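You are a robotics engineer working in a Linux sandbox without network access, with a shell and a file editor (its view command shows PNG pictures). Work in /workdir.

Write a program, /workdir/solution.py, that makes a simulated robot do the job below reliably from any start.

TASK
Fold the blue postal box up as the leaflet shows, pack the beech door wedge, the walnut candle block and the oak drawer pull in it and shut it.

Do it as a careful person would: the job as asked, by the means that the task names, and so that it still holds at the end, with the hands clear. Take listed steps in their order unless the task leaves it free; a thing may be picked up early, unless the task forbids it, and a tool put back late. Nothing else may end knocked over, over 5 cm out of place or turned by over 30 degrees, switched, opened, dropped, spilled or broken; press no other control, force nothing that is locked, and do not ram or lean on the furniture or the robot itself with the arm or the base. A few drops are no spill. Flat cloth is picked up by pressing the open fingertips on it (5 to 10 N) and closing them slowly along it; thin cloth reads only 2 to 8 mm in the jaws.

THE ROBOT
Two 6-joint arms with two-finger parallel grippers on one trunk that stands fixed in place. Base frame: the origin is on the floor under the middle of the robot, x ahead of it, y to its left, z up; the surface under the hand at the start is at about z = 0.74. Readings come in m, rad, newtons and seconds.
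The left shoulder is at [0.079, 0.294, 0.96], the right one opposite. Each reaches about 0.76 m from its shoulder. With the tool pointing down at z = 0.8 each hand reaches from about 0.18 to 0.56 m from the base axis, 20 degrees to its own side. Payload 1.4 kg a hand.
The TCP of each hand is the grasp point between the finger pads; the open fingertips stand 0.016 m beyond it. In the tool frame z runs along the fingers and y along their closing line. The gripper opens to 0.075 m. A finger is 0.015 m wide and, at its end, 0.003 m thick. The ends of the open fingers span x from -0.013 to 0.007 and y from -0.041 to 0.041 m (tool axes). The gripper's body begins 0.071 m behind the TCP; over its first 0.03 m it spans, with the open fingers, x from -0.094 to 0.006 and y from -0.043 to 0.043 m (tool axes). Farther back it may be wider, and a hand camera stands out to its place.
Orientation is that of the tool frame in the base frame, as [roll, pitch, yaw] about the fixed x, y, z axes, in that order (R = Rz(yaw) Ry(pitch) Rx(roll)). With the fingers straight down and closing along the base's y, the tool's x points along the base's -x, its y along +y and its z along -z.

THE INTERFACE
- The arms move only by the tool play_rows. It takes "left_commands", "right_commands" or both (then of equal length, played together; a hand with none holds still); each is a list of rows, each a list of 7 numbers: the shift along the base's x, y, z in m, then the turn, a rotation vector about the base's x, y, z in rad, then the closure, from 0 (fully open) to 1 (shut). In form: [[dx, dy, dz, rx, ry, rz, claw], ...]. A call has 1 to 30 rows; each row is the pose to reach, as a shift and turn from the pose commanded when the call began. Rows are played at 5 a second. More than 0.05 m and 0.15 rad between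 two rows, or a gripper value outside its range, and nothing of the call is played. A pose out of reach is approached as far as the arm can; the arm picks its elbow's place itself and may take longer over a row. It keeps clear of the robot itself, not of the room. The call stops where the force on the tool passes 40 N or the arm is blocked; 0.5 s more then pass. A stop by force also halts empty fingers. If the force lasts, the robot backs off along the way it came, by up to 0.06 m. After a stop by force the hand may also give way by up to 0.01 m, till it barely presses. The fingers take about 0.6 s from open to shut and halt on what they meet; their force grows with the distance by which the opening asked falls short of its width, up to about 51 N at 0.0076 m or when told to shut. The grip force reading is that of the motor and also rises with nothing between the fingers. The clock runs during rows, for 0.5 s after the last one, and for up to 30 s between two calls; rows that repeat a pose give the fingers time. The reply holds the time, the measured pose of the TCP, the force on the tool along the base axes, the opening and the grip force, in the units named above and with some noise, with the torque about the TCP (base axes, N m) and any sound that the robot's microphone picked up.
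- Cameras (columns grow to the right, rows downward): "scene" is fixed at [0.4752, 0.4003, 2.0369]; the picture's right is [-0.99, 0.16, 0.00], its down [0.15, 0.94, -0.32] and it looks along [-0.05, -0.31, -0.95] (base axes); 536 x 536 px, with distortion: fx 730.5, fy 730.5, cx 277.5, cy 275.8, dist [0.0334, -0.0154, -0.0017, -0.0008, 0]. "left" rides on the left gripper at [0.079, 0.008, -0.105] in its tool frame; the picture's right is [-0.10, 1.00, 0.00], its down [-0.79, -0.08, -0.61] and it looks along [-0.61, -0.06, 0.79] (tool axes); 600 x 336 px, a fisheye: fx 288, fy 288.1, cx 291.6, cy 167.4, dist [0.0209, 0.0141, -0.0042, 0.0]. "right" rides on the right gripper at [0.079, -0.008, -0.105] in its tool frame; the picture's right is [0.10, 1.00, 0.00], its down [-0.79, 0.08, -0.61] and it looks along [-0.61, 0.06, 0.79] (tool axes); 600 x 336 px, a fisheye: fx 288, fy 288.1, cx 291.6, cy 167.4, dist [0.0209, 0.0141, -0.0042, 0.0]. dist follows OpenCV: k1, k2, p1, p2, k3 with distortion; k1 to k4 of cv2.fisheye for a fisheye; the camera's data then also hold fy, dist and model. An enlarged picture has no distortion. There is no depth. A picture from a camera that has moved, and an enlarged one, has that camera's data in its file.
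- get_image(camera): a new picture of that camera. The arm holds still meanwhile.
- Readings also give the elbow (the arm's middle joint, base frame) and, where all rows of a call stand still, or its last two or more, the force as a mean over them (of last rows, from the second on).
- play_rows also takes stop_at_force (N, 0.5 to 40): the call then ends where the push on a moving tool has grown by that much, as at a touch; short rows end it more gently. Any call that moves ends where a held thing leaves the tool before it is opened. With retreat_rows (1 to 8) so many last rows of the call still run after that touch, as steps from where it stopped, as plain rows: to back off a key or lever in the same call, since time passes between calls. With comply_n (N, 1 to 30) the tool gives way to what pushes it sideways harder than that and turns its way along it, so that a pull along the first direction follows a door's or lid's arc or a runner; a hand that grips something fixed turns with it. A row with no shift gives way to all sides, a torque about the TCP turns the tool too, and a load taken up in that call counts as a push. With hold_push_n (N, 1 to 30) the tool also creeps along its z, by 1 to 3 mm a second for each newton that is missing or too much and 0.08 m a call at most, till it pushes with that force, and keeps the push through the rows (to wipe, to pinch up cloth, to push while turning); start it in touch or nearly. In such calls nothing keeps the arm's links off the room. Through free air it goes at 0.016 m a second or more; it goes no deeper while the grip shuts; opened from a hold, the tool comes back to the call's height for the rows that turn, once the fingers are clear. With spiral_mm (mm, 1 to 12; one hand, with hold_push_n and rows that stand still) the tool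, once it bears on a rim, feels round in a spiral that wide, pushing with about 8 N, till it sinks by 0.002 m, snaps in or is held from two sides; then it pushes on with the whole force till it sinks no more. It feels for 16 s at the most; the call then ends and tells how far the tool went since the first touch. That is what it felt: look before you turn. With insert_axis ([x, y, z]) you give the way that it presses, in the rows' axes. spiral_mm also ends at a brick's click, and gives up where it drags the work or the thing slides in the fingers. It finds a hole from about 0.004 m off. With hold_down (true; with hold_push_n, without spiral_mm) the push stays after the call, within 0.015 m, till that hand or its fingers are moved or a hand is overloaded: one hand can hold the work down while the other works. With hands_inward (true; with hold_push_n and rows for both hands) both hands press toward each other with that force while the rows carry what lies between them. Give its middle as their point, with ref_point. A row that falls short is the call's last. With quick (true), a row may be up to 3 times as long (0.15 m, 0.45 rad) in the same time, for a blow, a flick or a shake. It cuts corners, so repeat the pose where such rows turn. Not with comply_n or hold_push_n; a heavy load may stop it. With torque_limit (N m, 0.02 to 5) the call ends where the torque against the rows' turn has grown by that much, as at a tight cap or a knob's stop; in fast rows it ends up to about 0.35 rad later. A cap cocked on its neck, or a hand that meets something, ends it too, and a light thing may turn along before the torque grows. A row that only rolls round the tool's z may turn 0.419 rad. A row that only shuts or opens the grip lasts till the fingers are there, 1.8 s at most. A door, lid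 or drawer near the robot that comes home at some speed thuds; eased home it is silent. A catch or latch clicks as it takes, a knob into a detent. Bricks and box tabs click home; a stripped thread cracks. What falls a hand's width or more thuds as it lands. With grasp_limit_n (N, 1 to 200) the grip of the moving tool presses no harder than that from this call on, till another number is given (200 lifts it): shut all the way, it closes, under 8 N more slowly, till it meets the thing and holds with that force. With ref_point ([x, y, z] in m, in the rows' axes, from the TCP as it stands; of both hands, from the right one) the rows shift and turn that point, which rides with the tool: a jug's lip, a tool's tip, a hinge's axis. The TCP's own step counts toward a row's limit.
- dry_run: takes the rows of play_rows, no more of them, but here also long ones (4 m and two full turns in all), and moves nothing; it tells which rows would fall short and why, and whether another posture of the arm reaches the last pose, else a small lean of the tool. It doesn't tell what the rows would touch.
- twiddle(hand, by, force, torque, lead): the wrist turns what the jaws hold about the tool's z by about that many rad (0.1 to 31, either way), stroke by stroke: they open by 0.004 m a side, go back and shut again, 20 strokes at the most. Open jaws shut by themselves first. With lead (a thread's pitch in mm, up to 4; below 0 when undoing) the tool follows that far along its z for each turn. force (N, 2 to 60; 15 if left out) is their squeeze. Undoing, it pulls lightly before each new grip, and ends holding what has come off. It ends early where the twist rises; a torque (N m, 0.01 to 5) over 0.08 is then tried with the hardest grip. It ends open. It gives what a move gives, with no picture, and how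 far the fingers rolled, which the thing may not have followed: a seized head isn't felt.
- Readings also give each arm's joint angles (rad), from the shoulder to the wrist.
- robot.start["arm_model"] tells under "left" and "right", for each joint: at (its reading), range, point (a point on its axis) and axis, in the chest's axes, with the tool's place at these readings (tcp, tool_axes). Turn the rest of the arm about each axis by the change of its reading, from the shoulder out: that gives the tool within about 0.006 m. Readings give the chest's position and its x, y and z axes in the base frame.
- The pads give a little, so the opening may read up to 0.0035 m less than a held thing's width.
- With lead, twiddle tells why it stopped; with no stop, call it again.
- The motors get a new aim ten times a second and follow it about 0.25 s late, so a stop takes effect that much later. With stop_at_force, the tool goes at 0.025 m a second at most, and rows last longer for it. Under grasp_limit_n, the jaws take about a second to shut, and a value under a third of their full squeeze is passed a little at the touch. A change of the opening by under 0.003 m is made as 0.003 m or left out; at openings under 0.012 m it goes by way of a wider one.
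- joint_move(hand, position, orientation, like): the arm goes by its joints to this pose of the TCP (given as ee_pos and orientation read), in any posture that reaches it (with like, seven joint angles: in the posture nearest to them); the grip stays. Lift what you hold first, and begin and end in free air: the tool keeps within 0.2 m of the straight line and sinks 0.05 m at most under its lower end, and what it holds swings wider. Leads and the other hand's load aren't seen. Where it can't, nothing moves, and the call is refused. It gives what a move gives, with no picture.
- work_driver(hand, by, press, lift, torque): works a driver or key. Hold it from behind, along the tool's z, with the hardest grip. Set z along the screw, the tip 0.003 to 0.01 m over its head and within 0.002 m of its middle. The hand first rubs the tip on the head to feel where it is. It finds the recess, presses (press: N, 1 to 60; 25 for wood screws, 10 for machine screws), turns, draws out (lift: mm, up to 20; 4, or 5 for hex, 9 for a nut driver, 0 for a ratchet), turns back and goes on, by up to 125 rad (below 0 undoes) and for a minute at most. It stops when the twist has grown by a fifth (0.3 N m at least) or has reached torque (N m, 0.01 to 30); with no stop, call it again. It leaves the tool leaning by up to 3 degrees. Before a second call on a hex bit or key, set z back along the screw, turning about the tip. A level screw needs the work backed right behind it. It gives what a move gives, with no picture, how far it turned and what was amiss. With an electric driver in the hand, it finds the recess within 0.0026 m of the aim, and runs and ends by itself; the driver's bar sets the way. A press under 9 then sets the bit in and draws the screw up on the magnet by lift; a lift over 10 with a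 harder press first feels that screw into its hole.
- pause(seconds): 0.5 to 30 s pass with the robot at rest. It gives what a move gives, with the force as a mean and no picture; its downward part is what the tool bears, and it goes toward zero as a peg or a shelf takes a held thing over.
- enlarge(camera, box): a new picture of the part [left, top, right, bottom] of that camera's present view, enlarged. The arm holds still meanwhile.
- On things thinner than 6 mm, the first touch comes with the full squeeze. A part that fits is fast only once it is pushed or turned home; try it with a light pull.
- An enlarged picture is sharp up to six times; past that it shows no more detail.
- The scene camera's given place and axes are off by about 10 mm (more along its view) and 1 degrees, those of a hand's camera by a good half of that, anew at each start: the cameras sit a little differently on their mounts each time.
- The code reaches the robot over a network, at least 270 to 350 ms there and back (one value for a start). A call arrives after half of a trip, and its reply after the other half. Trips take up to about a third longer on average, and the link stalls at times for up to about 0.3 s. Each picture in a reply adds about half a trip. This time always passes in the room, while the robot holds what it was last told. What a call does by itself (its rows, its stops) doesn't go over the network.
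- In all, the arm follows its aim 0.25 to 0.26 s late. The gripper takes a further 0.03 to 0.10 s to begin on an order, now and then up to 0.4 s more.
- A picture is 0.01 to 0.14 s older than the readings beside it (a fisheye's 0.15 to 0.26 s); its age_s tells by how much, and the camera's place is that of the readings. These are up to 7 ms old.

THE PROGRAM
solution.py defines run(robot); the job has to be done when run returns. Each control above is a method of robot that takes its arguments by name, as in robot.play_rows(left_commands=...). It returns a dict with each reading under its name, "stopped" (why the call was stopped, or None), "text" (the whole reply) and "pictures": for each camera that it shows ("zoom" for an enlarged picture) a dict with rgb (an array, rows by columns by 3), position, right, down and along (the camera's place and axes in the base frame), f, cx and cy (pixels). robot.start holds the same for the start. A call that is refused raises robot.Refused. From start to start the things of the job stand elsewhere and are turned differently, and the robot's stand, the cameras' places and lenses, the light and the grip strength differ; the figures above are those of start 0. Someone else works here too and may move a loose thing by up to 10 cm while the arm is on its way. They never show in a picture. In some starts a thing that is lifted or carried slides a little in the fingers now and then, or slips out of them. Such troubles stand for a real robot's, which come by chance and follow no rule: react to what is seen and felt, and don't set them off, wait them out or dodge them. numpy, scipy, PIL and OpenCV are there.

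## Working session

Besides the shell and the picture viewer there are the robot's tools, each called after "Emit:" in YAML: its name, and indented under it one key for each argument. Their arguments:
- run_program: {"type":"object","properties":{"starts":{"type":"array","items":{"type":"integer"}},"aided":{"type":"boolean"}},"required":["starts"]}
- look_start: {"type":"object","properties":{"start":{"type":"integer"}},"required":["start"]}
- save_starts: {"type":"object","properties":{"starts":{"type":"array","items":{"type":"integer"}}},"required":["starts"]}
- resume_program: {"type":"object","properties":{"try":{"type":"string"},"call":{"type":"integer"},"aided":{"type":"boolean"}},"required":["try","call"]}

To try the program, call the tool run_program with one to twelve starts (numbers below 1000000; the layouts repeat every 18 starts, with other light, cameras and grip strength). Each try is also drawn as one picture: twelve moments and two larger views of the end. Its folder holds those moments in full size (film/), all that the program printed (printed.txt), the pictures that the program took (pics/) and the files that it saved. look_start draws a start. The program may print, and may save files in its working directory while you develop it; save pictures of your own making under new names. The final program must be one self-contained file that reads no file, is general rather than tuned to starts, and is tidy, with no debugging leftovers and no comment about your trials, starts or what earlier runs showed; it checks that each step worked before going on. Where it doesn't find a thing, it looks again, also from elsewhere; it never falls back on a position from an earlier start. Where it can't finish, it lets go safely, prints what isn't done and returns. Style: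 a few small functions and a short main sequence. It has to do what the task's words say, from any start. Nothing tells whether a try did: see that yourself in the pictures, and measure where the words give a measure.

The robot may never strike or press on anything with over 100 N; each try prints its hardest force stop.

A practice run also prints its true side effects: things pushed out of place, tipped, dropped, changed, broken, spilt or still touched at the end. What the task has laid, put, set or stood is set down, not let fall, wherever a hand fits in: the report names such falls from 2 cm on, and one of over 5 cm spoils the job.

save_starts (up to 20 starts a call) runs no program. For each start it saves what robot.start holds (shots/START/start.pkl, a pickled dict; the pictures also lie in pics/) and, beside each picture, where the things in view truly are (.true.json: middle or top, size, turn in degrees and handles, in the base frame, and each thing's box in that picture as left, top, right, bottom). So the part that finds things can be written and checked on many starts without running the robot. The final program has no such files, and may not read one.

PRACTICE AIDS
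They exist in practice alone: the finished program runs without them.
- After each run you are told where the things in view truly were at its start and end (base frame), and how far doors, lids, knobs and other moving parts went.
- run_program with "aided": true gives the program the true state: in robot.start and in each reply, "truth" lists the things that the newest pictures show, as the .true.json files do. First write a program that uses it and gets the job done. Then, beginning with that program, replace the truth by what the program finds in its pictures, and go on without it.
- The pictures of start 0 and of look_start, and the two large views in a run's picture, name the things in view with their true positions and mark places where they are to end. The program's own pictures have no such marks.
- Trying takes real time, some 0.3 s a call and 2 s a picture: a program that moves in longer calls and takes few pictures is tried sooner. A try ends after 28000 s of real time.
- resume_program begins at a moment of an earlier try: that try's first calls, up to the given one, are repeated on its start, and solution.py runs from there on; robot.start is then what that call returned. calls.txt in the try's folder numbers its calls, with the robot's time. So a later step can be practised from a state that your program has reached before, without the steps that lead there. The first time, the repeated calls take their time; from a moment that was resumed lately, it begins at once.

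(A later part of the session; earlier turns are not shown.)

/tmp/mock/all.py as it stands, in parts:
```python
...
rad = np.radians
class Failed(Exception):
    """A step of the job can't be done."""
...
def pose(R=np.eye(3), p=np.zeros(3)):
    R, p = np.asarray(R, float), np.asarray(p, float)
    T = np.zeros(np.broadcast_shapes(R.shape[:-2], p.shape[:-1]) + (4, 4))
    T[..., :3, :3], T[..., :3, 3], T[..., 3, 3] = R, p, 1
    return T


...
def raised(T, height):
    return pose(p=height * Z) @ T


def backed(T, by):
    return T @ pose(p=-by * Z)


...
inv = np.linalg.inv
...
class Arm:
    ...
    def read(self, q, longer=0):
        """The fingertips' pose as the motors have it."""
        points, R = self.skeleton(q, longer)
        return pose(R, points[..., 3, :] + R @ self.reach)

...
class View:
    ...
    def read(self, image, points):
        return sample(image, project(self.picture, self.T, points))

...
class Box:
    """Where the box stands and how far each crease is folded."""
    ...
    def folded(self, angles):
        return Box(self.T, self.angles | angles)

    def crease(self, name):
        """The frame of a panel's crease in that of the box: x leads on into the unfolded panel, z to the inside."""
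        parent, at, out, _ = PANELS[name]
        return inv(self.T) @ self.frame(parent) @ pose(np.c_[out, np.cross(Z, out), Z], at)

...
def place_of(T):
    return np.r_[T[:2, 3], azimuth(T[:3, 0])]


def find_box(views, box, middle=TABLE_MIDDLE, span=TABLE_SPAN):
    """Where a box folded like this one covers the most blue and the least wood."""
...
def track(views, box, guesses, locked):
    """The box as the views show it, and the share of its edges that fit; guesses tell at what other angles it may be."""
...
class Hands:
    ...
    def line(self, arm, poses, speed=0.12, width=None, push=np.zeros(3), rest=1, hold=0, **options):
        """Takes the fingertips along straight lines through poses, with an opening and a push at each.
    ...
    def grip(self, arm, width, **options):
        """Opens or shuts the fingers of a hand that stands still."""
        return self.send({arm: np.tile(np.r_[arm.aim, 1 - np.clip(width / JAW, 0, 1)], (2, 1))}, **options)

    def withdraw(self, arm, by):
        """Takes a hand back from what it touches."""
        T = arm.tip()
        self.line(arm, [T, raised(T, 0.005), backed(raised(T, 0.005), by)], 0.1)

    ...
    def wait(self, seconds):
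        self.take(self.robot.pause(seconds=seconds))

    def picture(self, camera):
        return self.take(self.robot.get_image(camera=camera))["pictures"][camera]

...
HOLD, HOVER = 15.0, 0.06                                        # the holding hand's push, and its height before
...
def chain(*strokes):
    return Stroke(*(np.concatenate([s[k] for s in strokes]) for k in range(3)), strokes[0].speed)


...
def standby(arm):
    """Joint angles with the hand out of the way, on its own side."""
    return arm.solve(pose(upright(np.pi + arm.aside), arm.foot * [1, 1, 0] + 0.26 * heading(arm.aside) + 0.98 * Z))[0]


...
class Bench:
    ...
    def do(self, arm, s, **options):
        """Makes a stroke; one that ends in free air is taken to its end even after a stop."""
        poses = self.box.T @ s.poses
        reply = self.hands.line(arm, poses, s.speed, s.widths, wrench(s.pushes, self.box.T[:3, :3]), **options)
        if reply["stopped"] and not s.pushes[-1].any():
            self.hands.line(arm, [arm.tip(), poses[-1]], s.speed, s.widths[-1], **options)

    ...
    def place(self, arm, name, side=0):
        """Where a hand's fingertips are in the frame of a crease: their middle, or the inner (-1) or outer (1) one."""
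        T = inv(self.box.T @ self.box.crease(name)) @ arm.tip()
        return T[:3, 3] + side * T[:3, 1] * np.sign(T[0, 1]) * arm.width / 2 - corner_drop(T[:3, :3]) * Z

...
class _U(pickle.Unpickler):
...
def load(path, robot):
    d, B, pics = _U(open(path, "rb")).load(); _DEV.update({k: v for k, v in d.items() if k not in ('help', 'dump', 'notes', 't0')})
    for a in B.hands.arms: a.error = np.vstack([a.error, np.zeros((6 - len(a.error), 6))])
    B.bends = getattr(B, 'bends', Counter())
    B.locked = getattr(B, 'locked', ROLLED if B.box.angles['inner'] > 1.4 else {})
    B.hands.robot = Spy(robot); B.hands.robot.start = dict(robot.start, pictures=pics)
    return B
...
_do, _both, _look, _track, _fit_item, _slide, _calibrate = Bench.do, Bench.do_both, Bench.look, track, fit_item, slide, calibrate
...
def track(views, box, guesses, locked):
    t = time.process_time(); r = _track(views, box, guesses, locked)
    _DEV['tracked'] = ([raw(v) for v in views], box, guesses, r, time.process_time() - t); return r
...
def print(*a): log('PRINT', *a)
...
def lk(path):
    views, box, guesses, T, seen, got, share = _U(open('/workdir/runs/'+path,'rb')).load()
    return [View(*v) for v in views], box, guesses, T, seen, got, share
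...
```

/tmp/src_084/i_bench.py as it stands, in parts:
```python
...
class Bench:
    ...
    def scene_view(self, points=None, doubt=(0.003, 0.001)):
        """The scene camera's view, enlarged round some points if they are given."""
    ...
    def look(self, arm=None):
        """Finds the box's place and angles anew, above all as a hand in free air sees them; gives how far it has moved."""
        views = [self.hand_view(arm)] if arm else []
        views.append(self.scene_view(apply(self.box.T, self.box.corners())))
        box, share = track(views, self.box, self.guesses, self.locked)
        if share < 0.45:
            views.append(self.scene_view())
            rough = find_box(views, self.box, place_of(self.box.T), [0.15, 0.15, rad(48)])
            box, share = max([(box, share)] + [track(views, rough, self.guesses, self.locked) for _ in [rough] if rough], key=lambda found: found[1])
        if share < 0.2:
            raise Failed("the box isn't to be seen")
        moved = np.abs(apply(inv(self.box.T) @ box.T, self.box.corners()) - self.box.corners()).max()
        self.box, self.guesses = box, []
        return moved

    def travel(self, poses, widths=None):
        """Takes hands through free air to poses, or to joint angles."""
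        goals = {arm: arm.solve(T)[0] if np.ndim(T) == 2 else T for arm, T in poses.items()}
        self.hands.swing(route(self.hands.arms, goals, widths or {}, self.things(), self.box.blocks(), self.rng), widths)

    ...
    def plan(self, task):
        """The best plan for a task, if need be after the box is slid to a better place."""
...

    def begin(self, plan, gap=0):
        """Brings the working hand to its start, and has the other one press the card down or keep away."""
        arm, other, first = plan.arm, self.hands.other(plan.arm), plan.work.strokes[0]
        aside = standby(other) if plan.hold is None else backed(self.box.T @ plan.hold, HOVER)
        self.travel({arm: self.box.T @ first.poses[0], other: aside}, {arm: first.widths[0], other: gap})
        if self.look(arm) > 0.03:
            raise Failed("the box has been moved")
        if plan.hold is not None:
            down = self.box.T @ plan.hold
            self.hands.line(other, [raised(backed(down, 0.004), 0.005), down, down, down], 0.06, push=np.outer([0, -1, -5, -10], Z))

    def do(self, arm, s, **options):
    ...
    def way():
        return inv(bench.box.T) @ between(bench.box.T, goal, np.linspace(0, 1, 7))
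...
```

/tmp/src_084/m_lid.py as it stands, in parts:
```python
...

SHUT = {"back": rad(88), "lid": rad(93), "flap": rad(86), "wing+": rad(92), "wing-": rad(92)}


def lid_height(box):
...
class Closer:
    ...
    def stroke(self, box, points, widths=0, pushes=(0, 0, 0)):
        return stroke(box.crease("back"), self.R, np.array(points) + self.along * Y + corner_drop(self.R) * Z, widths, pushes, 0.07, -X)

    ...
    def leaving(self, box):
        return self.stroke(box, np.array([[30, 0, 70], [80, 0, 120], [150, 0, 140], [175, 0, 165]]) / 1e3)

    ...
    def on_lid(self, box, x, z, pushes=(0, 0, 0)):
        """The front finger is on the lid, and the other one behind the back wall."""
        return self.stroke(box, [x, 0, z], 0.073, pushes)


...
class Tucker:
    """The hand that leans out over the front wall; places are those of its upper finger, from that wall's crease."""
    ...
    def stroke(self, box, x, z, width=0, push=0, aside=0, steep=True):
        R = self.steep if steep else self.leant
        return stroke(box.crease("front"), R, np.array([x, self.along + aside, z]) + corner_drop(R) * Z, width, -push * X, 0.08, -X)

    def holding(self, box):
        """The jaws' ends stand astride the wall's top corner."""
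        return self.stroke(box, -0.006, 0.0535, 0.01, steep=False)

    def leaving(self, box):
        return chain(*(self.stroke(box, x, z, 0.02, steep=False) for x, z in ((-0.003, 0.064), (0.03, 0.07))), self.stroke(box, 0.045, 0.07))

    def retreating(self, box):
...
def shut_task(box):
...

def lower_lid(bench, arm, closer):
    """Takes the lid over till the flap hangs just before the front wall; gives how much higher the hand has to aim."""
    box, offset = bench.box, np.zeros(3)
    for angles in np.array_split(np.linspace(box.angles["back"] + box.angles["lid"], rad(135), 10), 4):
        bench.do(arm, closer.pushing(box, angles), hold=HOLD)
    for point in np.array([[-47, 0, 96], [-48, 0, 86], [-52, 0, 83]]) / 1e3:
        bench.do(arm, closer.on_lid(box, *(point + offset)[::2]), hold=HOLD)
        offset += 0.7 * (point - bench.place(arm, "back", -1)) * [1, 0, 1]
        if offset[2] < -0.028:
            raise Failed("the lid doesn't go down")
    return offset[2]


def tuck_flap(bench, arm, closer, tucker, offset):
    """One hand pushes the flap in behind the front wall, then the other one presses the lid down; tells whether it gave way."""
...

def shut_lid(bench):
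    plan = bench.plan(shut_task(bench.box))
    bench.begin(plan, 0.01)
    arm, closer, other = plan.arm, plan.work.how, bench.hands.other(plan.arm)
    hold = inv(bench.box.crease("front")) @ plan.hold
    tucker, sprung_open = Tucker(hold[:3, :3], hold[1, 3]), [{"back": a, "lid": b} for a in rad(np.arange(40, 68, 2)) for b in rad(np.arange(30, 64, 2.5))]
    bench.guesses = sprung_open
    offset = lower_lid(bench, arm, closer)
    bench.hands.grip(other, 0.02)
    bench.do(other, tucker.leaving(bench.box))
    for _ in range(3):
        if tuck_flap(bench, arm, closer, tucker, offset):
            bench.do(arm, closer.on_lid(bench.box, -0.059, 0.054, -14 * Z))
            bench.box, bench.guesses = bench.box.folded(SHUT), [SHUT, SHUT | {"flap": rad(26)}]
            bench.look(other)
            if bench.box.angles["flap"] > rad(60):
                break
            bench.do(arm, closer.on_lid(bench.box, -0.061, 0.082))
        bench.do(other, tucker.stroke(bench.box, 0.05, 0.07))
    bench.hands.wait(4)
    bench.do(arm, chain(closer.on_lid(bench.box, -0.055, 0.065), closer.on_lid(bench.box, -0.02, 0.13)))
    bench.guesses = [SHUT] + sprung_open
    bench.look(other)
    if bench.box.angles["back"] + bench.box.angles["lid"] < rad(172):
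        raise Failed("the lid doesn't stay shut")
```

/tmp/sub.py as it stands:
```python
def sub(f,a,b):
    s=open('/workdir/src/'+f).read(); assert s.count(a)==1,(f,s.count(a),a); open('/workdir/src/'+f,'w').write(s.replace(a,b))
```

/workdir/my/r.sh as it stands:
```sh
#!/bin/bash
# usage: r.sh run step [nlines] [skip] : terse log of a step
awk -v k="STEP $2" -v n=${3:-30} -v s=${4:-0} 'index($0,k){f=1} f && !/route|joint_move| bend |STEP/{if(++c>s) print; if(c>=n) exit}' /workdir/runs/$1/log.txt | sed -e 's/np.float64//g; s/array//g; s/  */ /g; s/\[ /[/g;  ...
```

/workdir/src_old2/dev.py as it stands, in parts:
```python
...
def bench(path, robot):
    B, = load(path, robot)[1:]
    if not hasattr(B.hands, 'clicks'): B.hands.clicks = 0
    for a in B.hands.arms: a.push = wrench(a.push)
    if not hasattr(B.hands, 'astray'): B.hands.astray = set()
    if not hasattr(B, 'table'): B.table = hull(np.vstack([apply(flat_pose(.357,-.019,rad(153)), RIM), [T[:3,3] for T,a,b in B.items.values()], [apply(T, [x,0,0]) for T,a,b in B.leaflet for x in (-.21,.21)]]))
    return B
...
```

View /workdir/my/x.png

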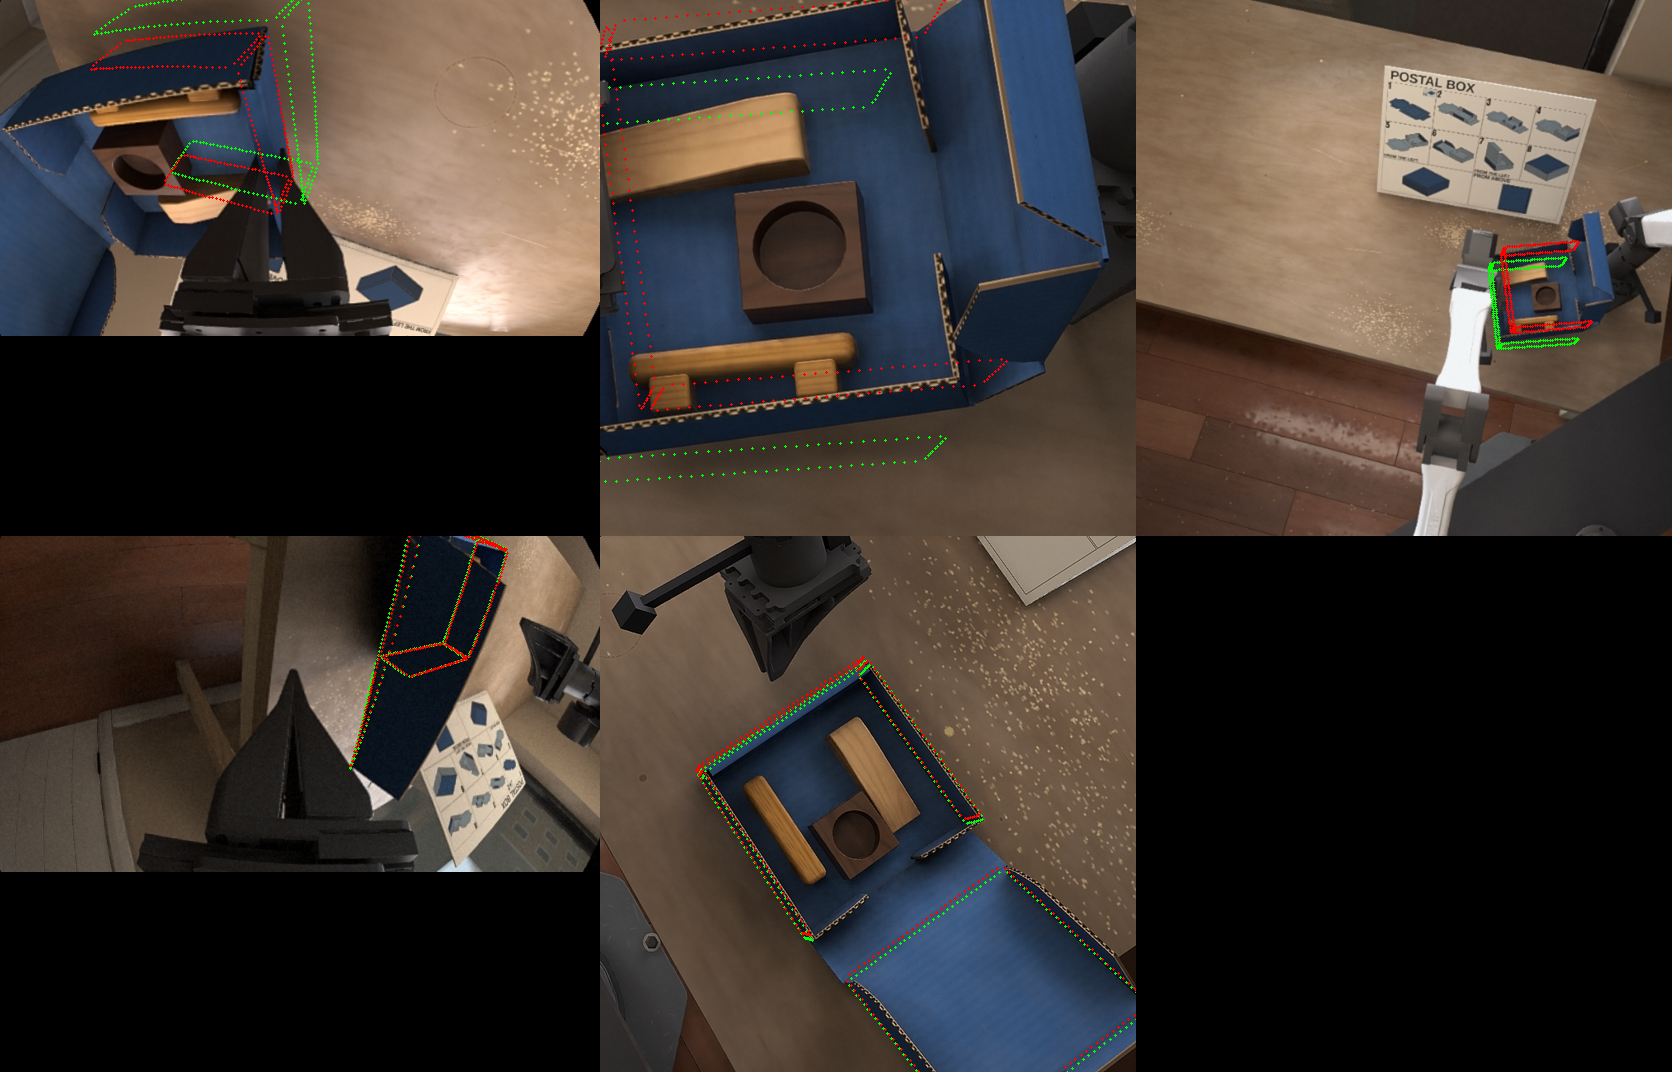

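```bash
cd /workdir; PYTHONPATH=my python3 - <<'E'
from sub import sub
sub('i_bench.py', '''    def begin(self, plan, gap=0):
        """Brings the working hand to its start, and has the other one press the card down or keep away."""
        arm, other, first = plan.arm, self.hands.other(plan.arm), plan.work.strokes[0]
        aside = standby(other) if plan.hold is None else backed(self.box.T @ plan.hold, HOVER)
        self.travel({arm: self.box.T @ first.poses[0], other: aside}, {arm: first.widths[0], other: gap})
        if self.look(arm) > 0.03:
            raise Failed("the box has been moved")
        if plan.hold is not None:
            down = self.box.T @ plan.hold
            self.hands.line(other, [raised(backed(down, 0.004), 0.005), down, down, down], 0.06, push=np.outer([0, -1, -5, -10], Z))
''', '''    def approach(self, plan, gap=0):
        """Brings the working hand to its start, and the other one over its hold or out of the way."""
        arm, other, first = plan.arm, self.hands.other(plan.arm), plan.work.strokes[0]
        aside = standby(other) if plan.hold is None else backed(self.box.T @ plan.hold, HOVER)
        self.travel({arm: self.box.T @ first.poses[0], other: aside}, {arm: first.widths[0], other: gap})
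        if self.look(arm) > 0.03:
            raise Failed("the box has been moved")

    def press(self, arm, T):
        self.hands.line(arm, [raised(backed(T, 0.004), 0.005), T, T, T], 0.06, push=np.outer([0, -1, -5, -10], Z))

    def begin(self, plan):
        self.approach(plan)
        if plan.hold is not None:
            self.press(self.hands.other(plan.arm), self.box.T @ plan.hold)
''')
sub('i_bench.py', '''            views.append(self.scene_view())
            rough = find_box(views, self.box, place_of(self.box.T), [0.15, 0.15, rad(48)])
            box, share = max([(box, share)] + [track(views, rough, self.guesses, self.locked) for _ in [rough] if rough], key=lambda found: found[1])
''', '''            views.append(self.scene_view())
            shapes = [self.box] + [self.box.folded(guess) for guess in self.guesses[len(self.guesses) // 3::len(self.guesses) // 3 + 1]]
            roughs = [find_box(views, shape, place_of(self.box.T), [0.15, 0.15, rad(48)]) for shape in shapes]
            box, share = max([(box, share)] + [track(views, rough, self.guesses, self.locked) for rough in roughs if rough],
                             key=lambda found: found[1])
''')
E
grep -n "begin(" src/*.py; grep -n "guesses" src/[j-n]*.py
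```

```text
src/i_bench.py:158:    def begin(self, plan):
src/i_bench.py:216:    bench.begin(plan)
src/k_fold.py:103:    bench.begin(plan)
src/k_fold.py:153:    bench.begin(plan)
src/k_fold.py:265:    bench.begin(plan)
src/k_fold.py:436:    bench.begin(plan)
src/m_lid.py:89:    bench.begin(plan)
src/m_lid.py:163:    bench.begin(plan, 0.01)
src/k_fold.py:182:    bench.guesses = [{"front": f, "rim": r} for f in np.arange(0, front + rad(15), rad(2.2)) for r in np.arange(0, rim + rad(14), rad(4))]
src/k_fold.py:352:    bench.guesses = [ROLLED] * int(rolled) + [{"front": f, "rim": r, "inner": i} for f in rad(np.arange(38, 59, 2)) for r, i in tops]
src/m_lid.py:167:    bench.guesses = sprung_open
src/m_lid.py:174:            bench.box, bench.guesses = bench.box.folded(SHUT), [SHUT, SHUT | {"flap": rad(26)}]
src/m_lid.py:182:    bench.guesses = [SHUT] + sprung_open
```

```bash
cd /workdir; PYTHONPATH=my python3 - <<'E'
from sub import sub
sub('m_lid.py', '''"wing+": rad(92), "wing-": rad(92)}
''', '''"wing+": rad(92), "wing-": rad(92)}
SPRUNG = [{"back": a, "lid": b, "flap": rad(58)} for a in rad(np.arange(36, 68, 2)) for b in rad(np.arange(0, 66, 3))]
''')
sub('m_lid.py', '''return self.stroke(box, -0.006, 0.0535, 0.01, steep=False)''', '''return self.stroke(box, -0.0042, 0.0535, 0.01, steep=False)''')
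sub('m_lid.py', '''        return chain(*(self.stroke(box, x, z, 0.02, steep=False) for x, z in ((-0.003, 0.064), (0.03, 0.07))), self.stroke(box, 0.045, 0.07))
''', '''        way = [self.stroke(box, x, z, 0.02, steep=False) for x, z in ((-0.005, 0.068), (0.008, 0.077), (0.035, 0.077))]
        return chain(*way, self.stroke(box, 0.045, 0.07))
''')
sub('m_lid.py', '''def lower_lid(bench, arm, closer):
''', '''def hold_front(bench, arm, hold):
    """Sets a hand on the front wall, where its own camera shows that wall, and feels that it bears on it."""
    box = bench.box
    bench.look(arm)
    seen, bench.box = bench.box, box
    for inward in (0, 0.003, 0.006):
        bench.press(arm, seen.T @ pose(p=inward * Y) @ hold)
        if bench.place(arm, "front", -1)[2] > 0.04:
            return
        bench.hands.withdraw(arm, HOVER)
    raise Failed("the hand misses the front wall")


def lower_lid(bench, arm, closer):
''')
s=open('src/m_lid.py').read()
i=s.index('def shut_lid(bench):')
s=s[:i]+'''def take_lid_over(bench, plan):
    """Lowers the lid, tucks its flap in and presses it home."""
    arm, closer, other = plan.arm, plan.work.how, bench.hands.other(plan.arm)
    hold = inv(bench.box.crease("front")) @ plan.hold
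    tucker = Tucker(hold[:3, :3], hold[1, 3])
    bench.approach(plan, 0.01)
    hold_front(bench, other, plan.hold)
    offset = lower_lid(bench, arm, closer)
    bench.hands.grip(other, 0.02)
    bench.do(other, tucker.leaving(bench.box))
    if other.width > 0.005:
        raise Failed("the hand has caught the front wall")
    for _ in range(3):
        if tuck_flap(bench, arm, closer, tucker, offset):
            bench.do(arm, closer.on_lid(bench.box, -0.059, 0.054, -14 * Z))
            bench.box, bench.guesses = bench.box.folded(SHUT), [SHUT, SHUT | {"flap": rad(26)}]
            bench.look(other)
            if bench.box.angles["flap"] > rad(60):
                break
            bench.do(arm, closer.on_lid(bench.box, -0.061, 0.082))
        bench.do(other, tucker.stroke(bench.box, 0.05, 0.07))
    bench.hands.wait(4)
    bench.do(arm, chain(closer.on_lid(bench.box, -0.055, 0.065), closer.on_lid(bench.box, -0.02, 0.13)))


def is_shut(box):
    return box.angles["back"] + box.angles["lid"] > rad(172)


def shut_lid(bench):
    if is_shut(bench.box):
        return
    plan = bench.plan(shut_task(bench.box))
    try:
        take_lid_over(bench, plan)
    finally:
        bench.guesses = [SHUT] + SPRUNG
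    bench.look(bench.hands.other(plan.arm))
    if not is_shut(bench.box):
        raise Failed("the lid doesn't stay shut")
'''
open('src/m_lid.py','w').write(s)
E
cat > my/t10.py <<'E'
import time
def relook(views, box, guesses, locked):
    b, share = _track(views[:2] if views[0].picture.get('model')=='fisheye' else views[:1], box, guesses, locked)
    first=share
    if share < .45 and views[-1].picture['f']<800 and views[-1].picture.get('model')!='fisheye':
        shapes = [box] + [box.folded(g) for g in guesses[len(guesses)//3::len(guesses)//3+1]]
        roughs = [find_box(views, s, place_of(box.T), [0.15, 0.15, rad(48)]) for s in shapes]
        b, share = max([(b, share)] + [_track(views, r, guesses, locked) for r in roughs if r], key=lambda f: f[1])
    return b, first, share
for run in sys.argv[2:] or ['084_start58','084_start47']:
    B=_U(open('/workdir/runs/%s/ck_9.pkl'%run,'rb')).load(); c0=B[0]['calls']; B=B[1]
    prev=None
    for f in sorted(glob.glob('/workdir/runs/%s/look_*.pkl'%run)):
        n=int(f[-8:-4])
        if n<=c0: continue
        views, box, guesses, T, seen, got, share = lk(f[len('/workdir/runs/'):])
        t=time.time()
        if prev is not None and len(views)>(2 if views[0].picture.get('model')=='fisheye' else 1): box=Box(prev.T, box.angles)
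        b,first,s=relook(views, box, [SHUT]+SPRUNG, B.locked)
        if prev is None: prev=b
        print(run,n,len(views),'%.2f %.2f'%(first,s),np.round(place_of(inv(T.T)@b.T)*[1e3,1e3,57.3]),{k:(round(np.degrees(b.angles[k])),round(np.degrees(T.angles[k]))) for k in ('back','lid','flap')},'%.1fs'%(time.time()-t))
E
sed -i '1i import glob,sys' my/t10.py; python3 my/off.py my/t10.py
```

```text
084_start58 543 2 0.75 0.75 [-1. -4.  0.] {'back': (40, 40), 'lid': (0, 0), 'flap': (53, 52)} 2.5s
084_start58 567 3 0.11 0.32 [-19.   0.   0.] {'back': (58, 57), 'lid': (21, 23), 'flap': (59, 96)} 11.2s
084_start58 574 2 0.20 0.72 [ 1. -2. -0.] {'back': (42, 53), 'lid': (20, 20), 'flap': (57, 57)} 7.9s
084_start58 577 2 0.20 0.72 [ 1. -2. -0.] {'back': (42, 53), 'lid': (21, 20), 'flap': (57, 57)} 7.8s
084_start58 581 3 0.13 0.64 [ 0. -1. -0.] {'back': (44, 45), 'lid': (19, 18), 'flap': (57, 57)} 12.1s
084_start58 587 1 0.77 0.77 [ 0.  0. -0.] {'back': (44, 45), 'lid': (20, 18), 'flap': (58, 57)} 1.3s
084_start58 591 3 0.03 0.64 [ 2. -4.  0.] {'back': (60, 62), 'lid': (21, 20), 'flap': (58, 57)} 11.9s
084_start58 597 1 0.77 0.77 [ 0. -0.  0.] {'back': (44, 54), 'lid': (18, 21), 'flap': (58, 56)} 1.2s
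084_start58 601 3 0.05 0.63 [ 1. -2.  0.] {'back': (60, 62), 'lid': (22, 20), 'flap': (59, 56)} 11.6s
084_start58 607 1 0.77 0.77 [-0.  0.  0.] {'back': (44, 45), 'lid': (18, 18), 'flap': (58, 56)} 1.2s
084_start58 611 3 0.00 0.08 [-46.  16.  77.] {'back': (85, 60), 'lid': (88, 19), 'flap': (86, 56)} 5.3s
084_start58 616 1 0.65 0.65 [0. 0. 0.] {'back': (44, 53), 'lid': (20, 18), 'flap': (55, 56)} 1.2s
084_start58 621 3 0.00 0.00 [-279.  103.   55.] {'back': (66, 48), 'lid': (63, 20), 'flap': (58, 56)} 1.9s
084_start47 870 2 0.72 0.72 [-0. -2.  0.] {'back': (37, 38), 'lid': (1, 0), 'flap': (58, 48)} 2.6s
084_start47 894 3 0.07 0.21 [-34.  30.   4.] {'back': (64, 52), 'lid': (32, 25), 'flap': (63, 50)} 12.2s
084_start47 903 2 0.24 0.73 [0. 1. 0.] {'back': (46, 47), 'lid': (25, 25), 'flap': (48, 49)} 7.2s
084_start47 906 2 0.24 0.73 [0. 1. 0.] {'back': (46, 47), 'lid': (25, 25), 'flap': (48, 49)} 7.8s
084_start47 909 2 0.23 0.73 [0. 1. 0.] {'back': (46, 47), 'lid': (25, 25), 'flap': (48, 49)} 7.9s
084_start47 912 2 0.26 0.73 [0. 1. 0.] {'back': (46, 47), 'lid': (25, 25), 'flap': (48, 49)} 7.5s
084_start47 915 2 0.23 0.72 [0. 1. 0.] {'back': (46, 47), 'lid': (25, 25), 'flap': (48, 49)} 7.7s
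084_start47 918 2 0.24 0.73 [0. 1. 0.] {'back': (46, 47), 'lid': (25, 25), 'flap': (48, 49)} 7.8s
```

```bash
cd /workdir; sed -n 1,290p src/k_fold.py
```

```text
# ---------------------------------------------------------------- side walls, wings and flap

# For each kind of panel: how far it is bent (degrees), for how long (s), and at what angle it must rest at least.
FOLDS = {"side": (150, 12, 77), "ear": (158, 5, 84), "wing": (165, 5, 92), "flap": (100, 0.5, 42)}


def kind(name):
    return name.strip("+-").split()[-1]


def sprung(angle):
    """Where a crease comes to rest that was bent so far."""
    return 0.57 * (angle - rad(12))


def stays_up(bench, name, slack=0):
    """Whether a panel rests steeply enough; a little less will do each time that it has been bent again."""
    return bench.box.angles[name] > rad(FOLDS[kind(name)][2] - max(3 * (bench.bends[name] - 1), slack))


def fold_each(bench, names, task_of, fold):
    """Folds panels till they all stay up, always the one within the best reach first."""
    left = names
    for _ in range(3 * len(names)):
        left = [name for name in names if not stays_up(bench, name, 0 if name in left else 6)]
        if not left:
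            return
        tasks = [task_of(bench.box, name) for name in left]
        fold(bench, bench.plan(max(tasks, key=lambda task: bench.plan_at(bench.box.T, task).room)))
    raise Failed("a panel doesn't stay up")


class Nip:
    """The jaws stand across a crease: the inner finger pins the card, the outer one takes the panel up and over."""

    def __init__(self, name, yaw, pitch, along):
        self.name, self.yaw, self.pitch, self.along = name, yaw, pitch, along

    def stroke(self, box, back, rolls, widths, press=0, lift=0, inward=0, height=0, squeeze=0, speed=0.05):
        """The inner finger stands so far back from the crease, and the hand rolls about its tip."""
        rolls, widths, press, lift, inward, height = np.broadcast_arrays(*map(np.atleast_1d, (rolls, widths, press, lift, inward, height)))
        none = np.zeros(len(rolls))
        R = leaning(self.yaw + none, np.pi + none, rolls) @ about(1, self.pitch)
        points = np.c_[none - back, none + self.along, CARD / 2 + height + corner_drop(R) + 0.002 * np.sin(rolls).clip(0)]
        pushes = np.c_[-inward, none, lift - press, none, -(press + lift) * widths / 2 * np.cos(rolls), none]
        return stroke(box.crease(self.name), R, points, widths, pushes, speed, -X)._replace(widths=widths - squeeze)


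def nip_task(box, name):
    middle, aside = (0.225 * box.crease(name)[1, 1], 0.02) if kind(name) == "wing" else (0, 0.04)
    nips = [Nip(name, yaw, pitch, middle + along) for along in (0, aside, -aside) for yaw in rad([90, -90]) for pitch in rad([0, 15, -15])]
    return Task([Work([n.stroke(box, 0.025, 0, JAW, height=0.055), n.stroke(box, 0.025, rad([0, 30, 15]), [0.07, 0.06, 0.02], 28, 4, 4)],
                      None, None, n.pitch ** 2 / 25, n) for n in nips], [name])


def nip_over(bench, arm, nip, back, roll):
    """Shuts the jaws on a raised panel till it is bent as far as its kind needs, and keeps it so."""
    bend, dwell, _ = FOLDS[kind(nip.name)]
    bend = rad(bend)
    last = max(back * np.cos(roll) + depth(nip.name) * np.cos(bend - roll) + 0.0015, back * np.sin(bend) / np.sin(bend - roll))
    widths = np.linspace(arm.width, min(last, arm.width), 5)[1:]
    rolls = np.interp(widths, [back, back + 0.02], [roll, roll if roll > 0.5 else roll / 2])
    bench.do(arm, nip.stroke(bench.box, back, rolls, widths, 25, inward=3, speed=0.02), grasp_limit_n=15)
    bench.hands.wait(dwell)
    bench.box.angles[nip.name] = sprung(bend)
    bench.bends[nip.name] += 1


def nip_once(bench, arm, nip, dig):
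    """Bends a panel a stage further: first by friction at its edge, then from below. The outer finger presses down with dig."""
    box, r, rest = bench.box, depth(nip.name), bench.box.angles[nip.name]
    flat, tilt = rest < rad(4), rad(-2.5)
    back = min(JAW - r * np.cos(rest) - 0.005, r + 0.004)
    log("NIP", nip.name, round(np.degrees(rest)), 12, 2, "dig", dig, "toward %.2f" % ((box.T @ box.crease(nip.name))[:2, 0] @ unit((arm.tip()[:3, 3] - arm.foot)[:2])), "far %.2f" % np.linalg.norm((arm.tip()[:3, 3] - arm.foot)[:2]), "pitch %.0f" % np.degrees(nip.pitch))
    edge, roll, least = back + r * np.cos(rest), np.arctan2(0.013, back), rest - rad(6)
    bench.expect(nip.name, 2 * rest + rad(8), least, rad(112))
    bench.do(arm, chain(nip.stroke(box, back, tilt, JAW, height=[0.012, 0.005]),
                        nip.stroke(box, back, tilt, [JAW, edge, edge, edge], [3, 6, 14, 21], [-1, -3, -dig, -dig]),
                        nip.stroke(box, back, tilt, edge, 25, -dig * flat, np.linspace(0, 2, 4), squeeze=0.008)),
             grasp_limit_n=12 if flat else 10)
    if rest < rad(45):
        back = np.clip(arm.width + 0.001 - r * np.cos(rest), back - 0.008, back)
        rolls = np.linspace(0, 5.8 * r if flat else rad(30), 4)
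        widths = back * np.cos(rolls) + r * np.cos(np.arcsin(np.minimum(np.sin(rest) + back / r * np.sin(rolls), 0.8)))
        bench.do(arm, nip.stroke(box, back, rolls, widths, 28, [2, 5, 4, 4], 2, squeeze=0.011, speed=0.03))
        roll = rolls[-1]
        if flat and arm.width > widths[-1] - 0.0065:        # the edge didn't slip, which is easier felt than seen
            least = rad(6)
    if rest > rad(32):
        nip_over(bench, arm, nip, back, roll)
    widths = np.minimum(arm.width + np.array([0.005, 0.03, JAW, JAW]), JAW)
    bench.do(arm, chain(nip.stroke(box, back, roll * np.array([1, 1, 0.5, 0]), widths, [24, 15, 10, 2]),
                        nip.stroke(box, back, 0, JAW, height=[0.004, 0.025])))
    bench.look(arm)
    bench.box.angles[nip.name] = max(bench.box.angles[nip.name], least)


def nip_up(bench, plan):
    """Raises a panel with one hand, till it stays up."""
    arm, nip = plan.arm, plan.work.how
    bench.begin(plan)
    rests = [-1, -1, -1, bench.box.angles[nip.name]]
    while rests[-1] > rests[-4] + rad(3) and not stays_up(bench, nip.name):
        nip_once(bench, arm, nip, 6 if rests[-1] < rad(4) and len(rests) % 2 else 3)
        rests.append(bench.box.angles[nip.name])
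    bench.hands.line(arm, [raised(arm.tip(arm.goal), 0.045)], grasp_limit_n=200)
    if not stays_up(bench, nip.name):
        raise Failed("a panel doesn't come up")


# ---------------------------------------------------------------- the ears

class Ear:
    """The jaws stand astride an ear and turn with it about its crease, from the angle first to the angle last."""

    def __init__(self, name, flip, lean, first, last):
        self.name, self.flip, self.lean, self.first, self.last = name, flip, lean, first, last
        self.short = rad(FOLDS[kind(name)][0]) - last
        self.cost = 0.012 * (self.short > 0.3) + 0.016 * self.short + 0.005 * np.linalg.norm(lean) + 0.008 * first

    def stroke(self, box, angles, width, height=0.032, slack=0):
        """With slack, the jaws allow for the side wall's leaning out."""
        side = "side" + self.name[-1]
        frame = box.folded({side: np.pi / 2}).crease(self.name)
        out = arc(1, angles) @ frame[:3, :3].T
        yaw = azimuth(arc(self.flip, np.maximum(angles, self.first)) @ frame[:3, :3].T)
        width = width + 0.03 * np.sin(self.first - np.array(angles)).clip(0)
        points = frame[:3, 3] * [1, 1, 0] + (0.039 + 0.005 * self.flip) * out + np.multiply.outer(height + 0 * yaw, Z)
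        points += np.multiply.outer(slack * 0.045 * np.cos(box.angles[side]), PANELS[side][2])
        return Stroke(pose(upright(yaw) @ about(1, -(heading(yaw) @ self.lean)), points), width + 0 * yaw, wrench(0 * points), 0.07)

    def entering(self, box, above):
        return self.stroke(box, [box.angles[self.name]] * 2, 0.044, np.array([above, 0.032]), np.array([1, 0.7]))


def ear_task(box, name):
    side, end = 1 if name[-1] == "+" else -1, 1 if name[0] == "b" else -1
    holds = presses([[u, v, CARD] for u, v in ((-0.03 * side, -0.04 * end), (0, -0.11 * end), (0.05, -0.17), (-0.05, -0.17),
                                               (0.06, 0.18), (-0.06, 0.18), (0.06, 0.27), (-0.06, 0.27))])
    start, until = box.angles[name], rad(FOLDS[kind(name)][0])
    ears = [Ear(name, flip, lean, first, last) for last in until - rad([0, 14, 48]) if last > min(1.75 * start + 0.3, until - 0.01)
            for first in (0, rad(45)) for flip in (1, -1) for lean in (0 * X, 0.3 * X, -0.3 * X, 0.3 * Y, -0.3 * Y)
            if last < rad(150) or lean[1] * end <= 0]      # leant over the crease, a finger would push the side wall out
    return Task([Work([ear.entering(box, 0.075), ear.stroke(box, np.linspace(start, ear.last, 7), 0.004),
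                       ear.stroke(box, sprung(ear.last), 0.02, 0.075)], holds, -10 * Z, ear.cost, ear) for ear in ears],
                [name], [{name: angle} for angle in rad([45, 90, 135])])


def fold_ear(bench, plan):
    arm, ear = plan.arm, plan.work.how
    bench.begin(plan)
    box, start, rest = bench.box, bench.box.angles[ear.name], sprung(ear.last)
    bench.do(arm, ear.entering(box, 0.05))
    bench.expect(ear.name, rest, start - rad(6), rad(112))
    bench.hands.grip(arm, ear.stroke(box, start, 0.0035).widths[0])
    bench.do(arm, ear.stroke(box, np.linspace(start, ear.last, 12), 0.0035))
    bench.hands.wait(FOLDS[kind(ear.name)][1] * (4 if 0.1 < ear.short < 0.3 else 1))
    bench.bends[ear.name] += ear.short < 0.3
    bench.do(arm, chain(ear.stroke(box, np.linspace(ear.last, rest, 6), np.linspace(0.0035, 0.016, 6)), ear.stroke(box, rest, 0.02, 0.075)))
    bench.end(plan)


# ---------------------------------------------------------------- raising the front wall

def bend_of(box):
    """How far the inner wall is turned from the front wall."""
    return box.angles["rim"] + box.angles["inner"]


def behind_edge(front, bend, sink):
    """Where a fingertip stands behind the inner wall, so far under its edge, in the frame of the front wall's crease."""
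    slope = front + bend
    edge = arc(0.0508, front) + arc(0.0069, front + bend / 2) + arc(0.0491, slope) + arc(CARD / 2, slope - np.pi / 2)
    return edge - arc(sink, np.maximum(slope, np.pi / 2))


def expect_front(bench, front, rim):
    """Tells the next look at what angles the front wall and its rim are likely to rest, and that it may be otherwise."""
    bench.box = bench.box.folded({"front": front, "rim": rim})
    bench.guesses = [{"front": f, "rim": r} for f in np.arange(0, front + rad(15), rad(2.2)) for r in np.arange(0, rim + rad(14), rad(4))]


class Pad:
    """The pad of the outer finger at the far edge of the front wall's panels, in the frame of that wall's crease."""
    r, lift = 0.1068, 2.6

    def __init__(self, R, along):
        self.R, self.along = R, along * Y

    def stroke(self, box, points, pushes=(0, 0, 0), speed=0.06):
        return stroke(box.crease("front"), self.R, points + self.along + corner_drop(self.R) * Z, 0.04, pushes, speed, X)

    def beside(self, *heights):
        return (self.r + 0.007) * X + np.outer(np.array(heights) - CARD / 2, Z)

    def lifting(self, box, press):
        """Lands beside the flat panels, presses on their edge and takes it up by friction."""
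        up = rad([2, 10, 25, 40])
        pushes = arc(-np.array([press, 10, 8, 5]), 0.9 * up) + arc(self.lift * np.array([0.3, 0.8, 1, 1]), 0.9 * up + np.pi / 2)
        return [self.stroke(box, self.beside(0.015, 0.004, 0, 0), np.outer([0, 0, -3, -4], Z), 0.05),
                self.stroke(box, self.beside(0, 0, 0) - 0.007 * X, [[-4, 0, -3], [-0.8 * press, 0, -3], [-press, 0, -2]], 0.02),
                self.stroke(box, arc(self.r - 0.003, up) - CARD / 2 * Z, pushes, 0.04), self.stroke(box, self.beside(0.04))]

    def entering(self, box):
        """Gets under the raised edge."""
        under = behind_edge(box.angles["front"], bend_of(box), 0.012).clip(0)
        return self.stroke(box, under + [[0.009, 0, 0.03], [0.009, 0, 0.002], [0.009, 0, 0], 0 * X], np.outer([0, 0, 0, -3], X), 0.05)


def way(*rows):
    """Points and pushes from rows of x and z in mm, and of the push along them in N."""
    rows = np.insert(np.reshape(rows, (-1, 2, 2)), 1, 0, axis=2)
    return rows[:, 0] / 1e3, rows[:, 1]


# The pad creases the rim while the wall is low, out of the ears' way, and then takes the wall up by its ridge.
CREASING = way((84, 49, -6, -2), (64, 56, -4, -1.5), (50, 56, -3.7, -1.5), (43, 54, -3.7, -1.5), (40, 53, -3.7, -1.5))
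UNDER_RIDGE = way((94, 46, 0, 0), (94, 4, 0, 0), (88, 0, 0, -1), (60, -1, -3, -2), (52, -1, -6, -1.5))
RAISING = way((50, 8, -6, 1.5), (43, 19, -6, 1), (32, 29, -6, 0), (18, 36, -5, 0), (18, 36, -5, 0))
LEAVING = way((66, 30, 0, 0), (74, 125, 0, 0))


def front_task(box):
    frame, works = box.crease("front"), []
    for along in (0, 0.018, -0.018):
        holds = presses(apply(frame, [[-back, along + aside, CARD / 2] for back in (0.085, 0.11) for aside in (0, 0.018, -0.018)]))
        for yaw in (np.pi / 2, -np.pi / 2):
            for pitch in rad([0, 15, -15]):
                pad = Pad(leaning(yaw, 0, rad(5)) @ about(1, pitch), along)
                strokes = [pad.stroke(box, pad.beside(0.05)), pad.lifting(box, 11)[2], pad.stroke(box, *RAISING), pad.stroke(box, *LEAVING)]
                works.append(Work(strokes, holds, 6.6 * frame[:3, 0] - 20 * Z, abs(pitch) / 140, pad))
    return Task(works, family("front"), [{"front": front, "rim": rad(50)} for front in rad([45, 75])])


def break_front(bench, arm, pad):
    """Breaks the front wall's creases, so that a fingertip fits under the far edge."""
    for press in (7, 10, 5, 12, 8, None):
        if bench.box.angles["front"] + bend_of(bench.box) / 2 > rad(7):
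            return
        if not press:
            raise Failed("the front wall doesn't come up")
        expect_front(bench, rad(8), rad(16))
        log("   TRY", press)
        for s in pad.lifting(bench.box, press):
            bench.do(arm, s, hold=20)
        bench.look(arm)


def crease_rim(bench, arm, pad):
    offset = np.zeros(3)
    bench.do(arm, pad.entering(bench.box), hold=HOLD)
    for point, push in zip(*CREASING):
        bench.do(arm, pad.stroke(bench.box, point + offset, push), hold=HOLD)
        offset += 0.6 * (point - bench.place(arm, "front", 1)) * [1, 0, 1]


def raise_front(bench):
    """Creases the front wall's rim, and bends the wall up till it stays well off the table."""
    if bench.box.angles["front"] > rad(20):
        return
    plan = bench.plan(front_task(bench.box))
    arm, pad = plan.arm, plan.work.how
    bench.begin(plan)
    break_front(bench, arm, pad)
    if bend_of(bench.box) < rad(36):
        crease_rim(bench, arm, pad)
    expect_front(bench, rad(32), rad(36))
    for part in (UNDER_RIDGE, RAISING, LEAVING):
        bench.do(arm, pad.stroke(bench.box, *part), hold=20)
    bench.end(plan)
    if bench.box.angles["front"] < rad(20):
        raise Failed("the front wall doesn't stay up")


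# ---------------------------------------------------------------- rolling the inner wall over the ears

ROLLED = {name: rad(angle) for name, angle in (("front", 90), ("rim", 81), ("inner", 98), ("side+", 89), ("side-", 89),
                                               ("front ear+", 90), ("front ear-", 90))}
OFFSETS = np.array([[-0.018, 0, -0.028], [0.025, 0, 0.015]])       # how far a hand that lags may be aimed off its way


def rolling_front(bends):
    """At what angle the front wall stands while a finger holds the inner wall turned so far."""
    return np.interp(bends, rad([50, 60, 74, 88, 102]), rad([55, 67, 76, 83, 86]))


def rolling_finger(bends):
    """Where that finger is."""
```

```bash
cd /workdir; my/r.sh 084_start47 3 50 0 150; echo; grep -n "PRINT" runs/084_start*/log.txt | grep -v "start58\|isn't to be seen" | cut -c6-100
```

```text
[193] plan ['front'] 0.002 left p[-0. -175. 53.] cam 1 lean 16 to -18
[196] look 0.47 0.1s moved 2 err 3.4 1.0 -0.0 | 
[197] TRY 7
[198] at [5 -177 2] off [5 -2 -1] F [-3 1 9] w40 front=0 side-=83 bE-=84
[199] at [6 -165 2] off [6 4 -1] F [9 -9 4] w40 side-=82
[200] at [1 -103 75] off [1 38 5] F [0 -1 -4] w40 front=1 rim=-1 inner=-1 box=(380, -147, 164)
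[201] at [2 -173 42] off [2 2 -1] F [-9 4 -2] w40 
[204] look 0.29 1.0s moved 4 err 0.7 0.8 0.1 bE-:+4 | 
[204] TRY 10
[205] at [6 -175 3] off [6 0 -1] F [4 0 9] w40 
[206] at [8 -163 2] off [8 5 -1] F [7 -12 4] w41 front=0 rim=0 inner=0
[207] at [2 -102 73] off [2 39 3] F [0 0 -4] w40 front=1 rim=-1
[208] at [1 -173 44] off [1 3 0] F [-8 3 -2] w40 
[211] look 0.39 0.9s moved 0 err 1.2 0.7 0.1 bE-:+5 | 
[211] TRY 5
[212] at [5 -174 2] off [5 1 -1] F [1 1 9] w40 box=(380, -146, 164)
[213] at [6 -166 2] off [6 3 -1] F [7 -8 3] w40 front=0 rim=0
[214] at [0 -102 76] off [0 39 6] F [1 0 -4] w40 front=1 rim=-1 inner=-1
[215] at [1 -173 43] off [1 3 0] F [-8 4 -3] w40 
[218] look 0.41 0.9s moved 1 err 1.9 0.5 0.0 bE-:+5 | 
[218] TRY 12
[219] at [5 -175 2] off [5 0 -1] F [2 0 9] w40 bE-=83
[220] at [7 -162 3] off [7 7 -1] F [8 -14 5] w41 front=0 rim=0 inner=0
[221] at [1 -102 74] off [1 39 4] F [1 0 -4] w40 front=1 rim=-1
[222] at [1 -173 45] off [1 3 2] F [-8 3 -1] w40 
[225] look 0.27 0.8s moved 1 err 0.9 0.3 0.0 bE-:+6 | 
[225] TRY 8
[226] at [5 -174 2] off [5 1 -1] F [2 1 9] w40 
[227] at [6 -164 2] off [6 5 -1] F [10 -11 5] w41 front=0
[228] at [1 -103 75] off [1 38 5] F [0 0 -3] w40 front=1 inner=-1
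[229] at [1 -172 46] off [1 3 3] F [-8 3 -1] w40 
[232] look 0.27 0.8s moved 0 err 1.1 0.3 0.0 bE-:+7 | 
[232] PRINT the front wall doesn't come up
[238] look 0.76 0.1s moved 1 err 0.5 0.3 0.0 | side-=81 bE-=82 box=(379, -147, 164)
[238] plan ['front'] -0.002 left p[-0. -175. 53.] cam 1 lean 16 to -18
[238] SLIDE from [0.384 -0.152 162.637] to [0.46 -0.06 162.637]
[240] item err beech [-1. 1. -0.] [(0.754, 0)]
[240] refit beech [0. 0. 0.] [0.78]
[241] item err walnut [-1. 1. 0.] [(0.754, 0)]
[241] refit walnut [0. 0. 1.492] [0.87]
[242] item err oak [-1. 1. -180.] [(0.754, 0)]
[242] refit oak [0. 0. 0.] [0.81]
[242] plan ['floor'] 0.019 right p[-91. 0. 84.] cam 90 lean 25 to 90
[245] look 0.56 0.1s moved 2 err 0.1 2.2 0.2 | 
[252] look 0.54 0.1s moved 7 err 0.2 -0.6 0.1 | rim=0 inner=0? box=(461, -52, 164)
[252] slid [-6.668 -4.549 0.059]
[252] plan ['front'] 0.006 left p[-0. -175. 53.] cam 1 lean 16 to -18
[255] look 0.53 0.1s moved 3 err 3.2 0.4 0.1 | 
[256] TRY 7
[257] at [6 -174 1] off [6 2 -2] F [5 -1 8] w40 box=(461, -51, 164)

084_start42/log.txt:255:[223 546s] PRINT the front wall doesn't stay up
084_start42/log.txt:335:[289 681s] PRINT the inner wall's tabs don't click home
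084_start47/log.txt:259:[232 571s] PRINT the front wall doesn't come up
084_start47/log.txt:309:[286 698s] PRINT the front wall doesn't come up
084_start47/log.txt:345:[326 786s] PRINT the front wall doesn't come up
084_start47/log.txt:381:[366 866s] PRINT the front wall doesn't come up
084_start47/log.txt:491:[482 1094s] PRINT a panel doesn't come up
084_start47/log.txt:574:[570 1278s] PRINT a panel doesn't come up
084_start47/log.txt:605:[603 1348s] PRINT a panel doesn't come up
084_start47/log.txt:626:[625 1400s] PRINT a panel doesn't come up
084_start47/log.txt:647:[647 1451s] PRINT a panel doesn't come up
084_start49/log.txt:455:[435 1025s] PRINT the hands have no room
084_start49/log.txt:495:[477 1107s] PRINT the hands have no room
084_start49/log.txt:554:[537 1227s] PRINT the hands have no room
084_start50/log.txt:443:[416 985s] PRINT the hands have no room
084_start50/log.txt:551:[552 1271s] PRINT the box has been moved
084_start52/log.txt:289:[256 591s] PRINT the front wall doesn't come up
```

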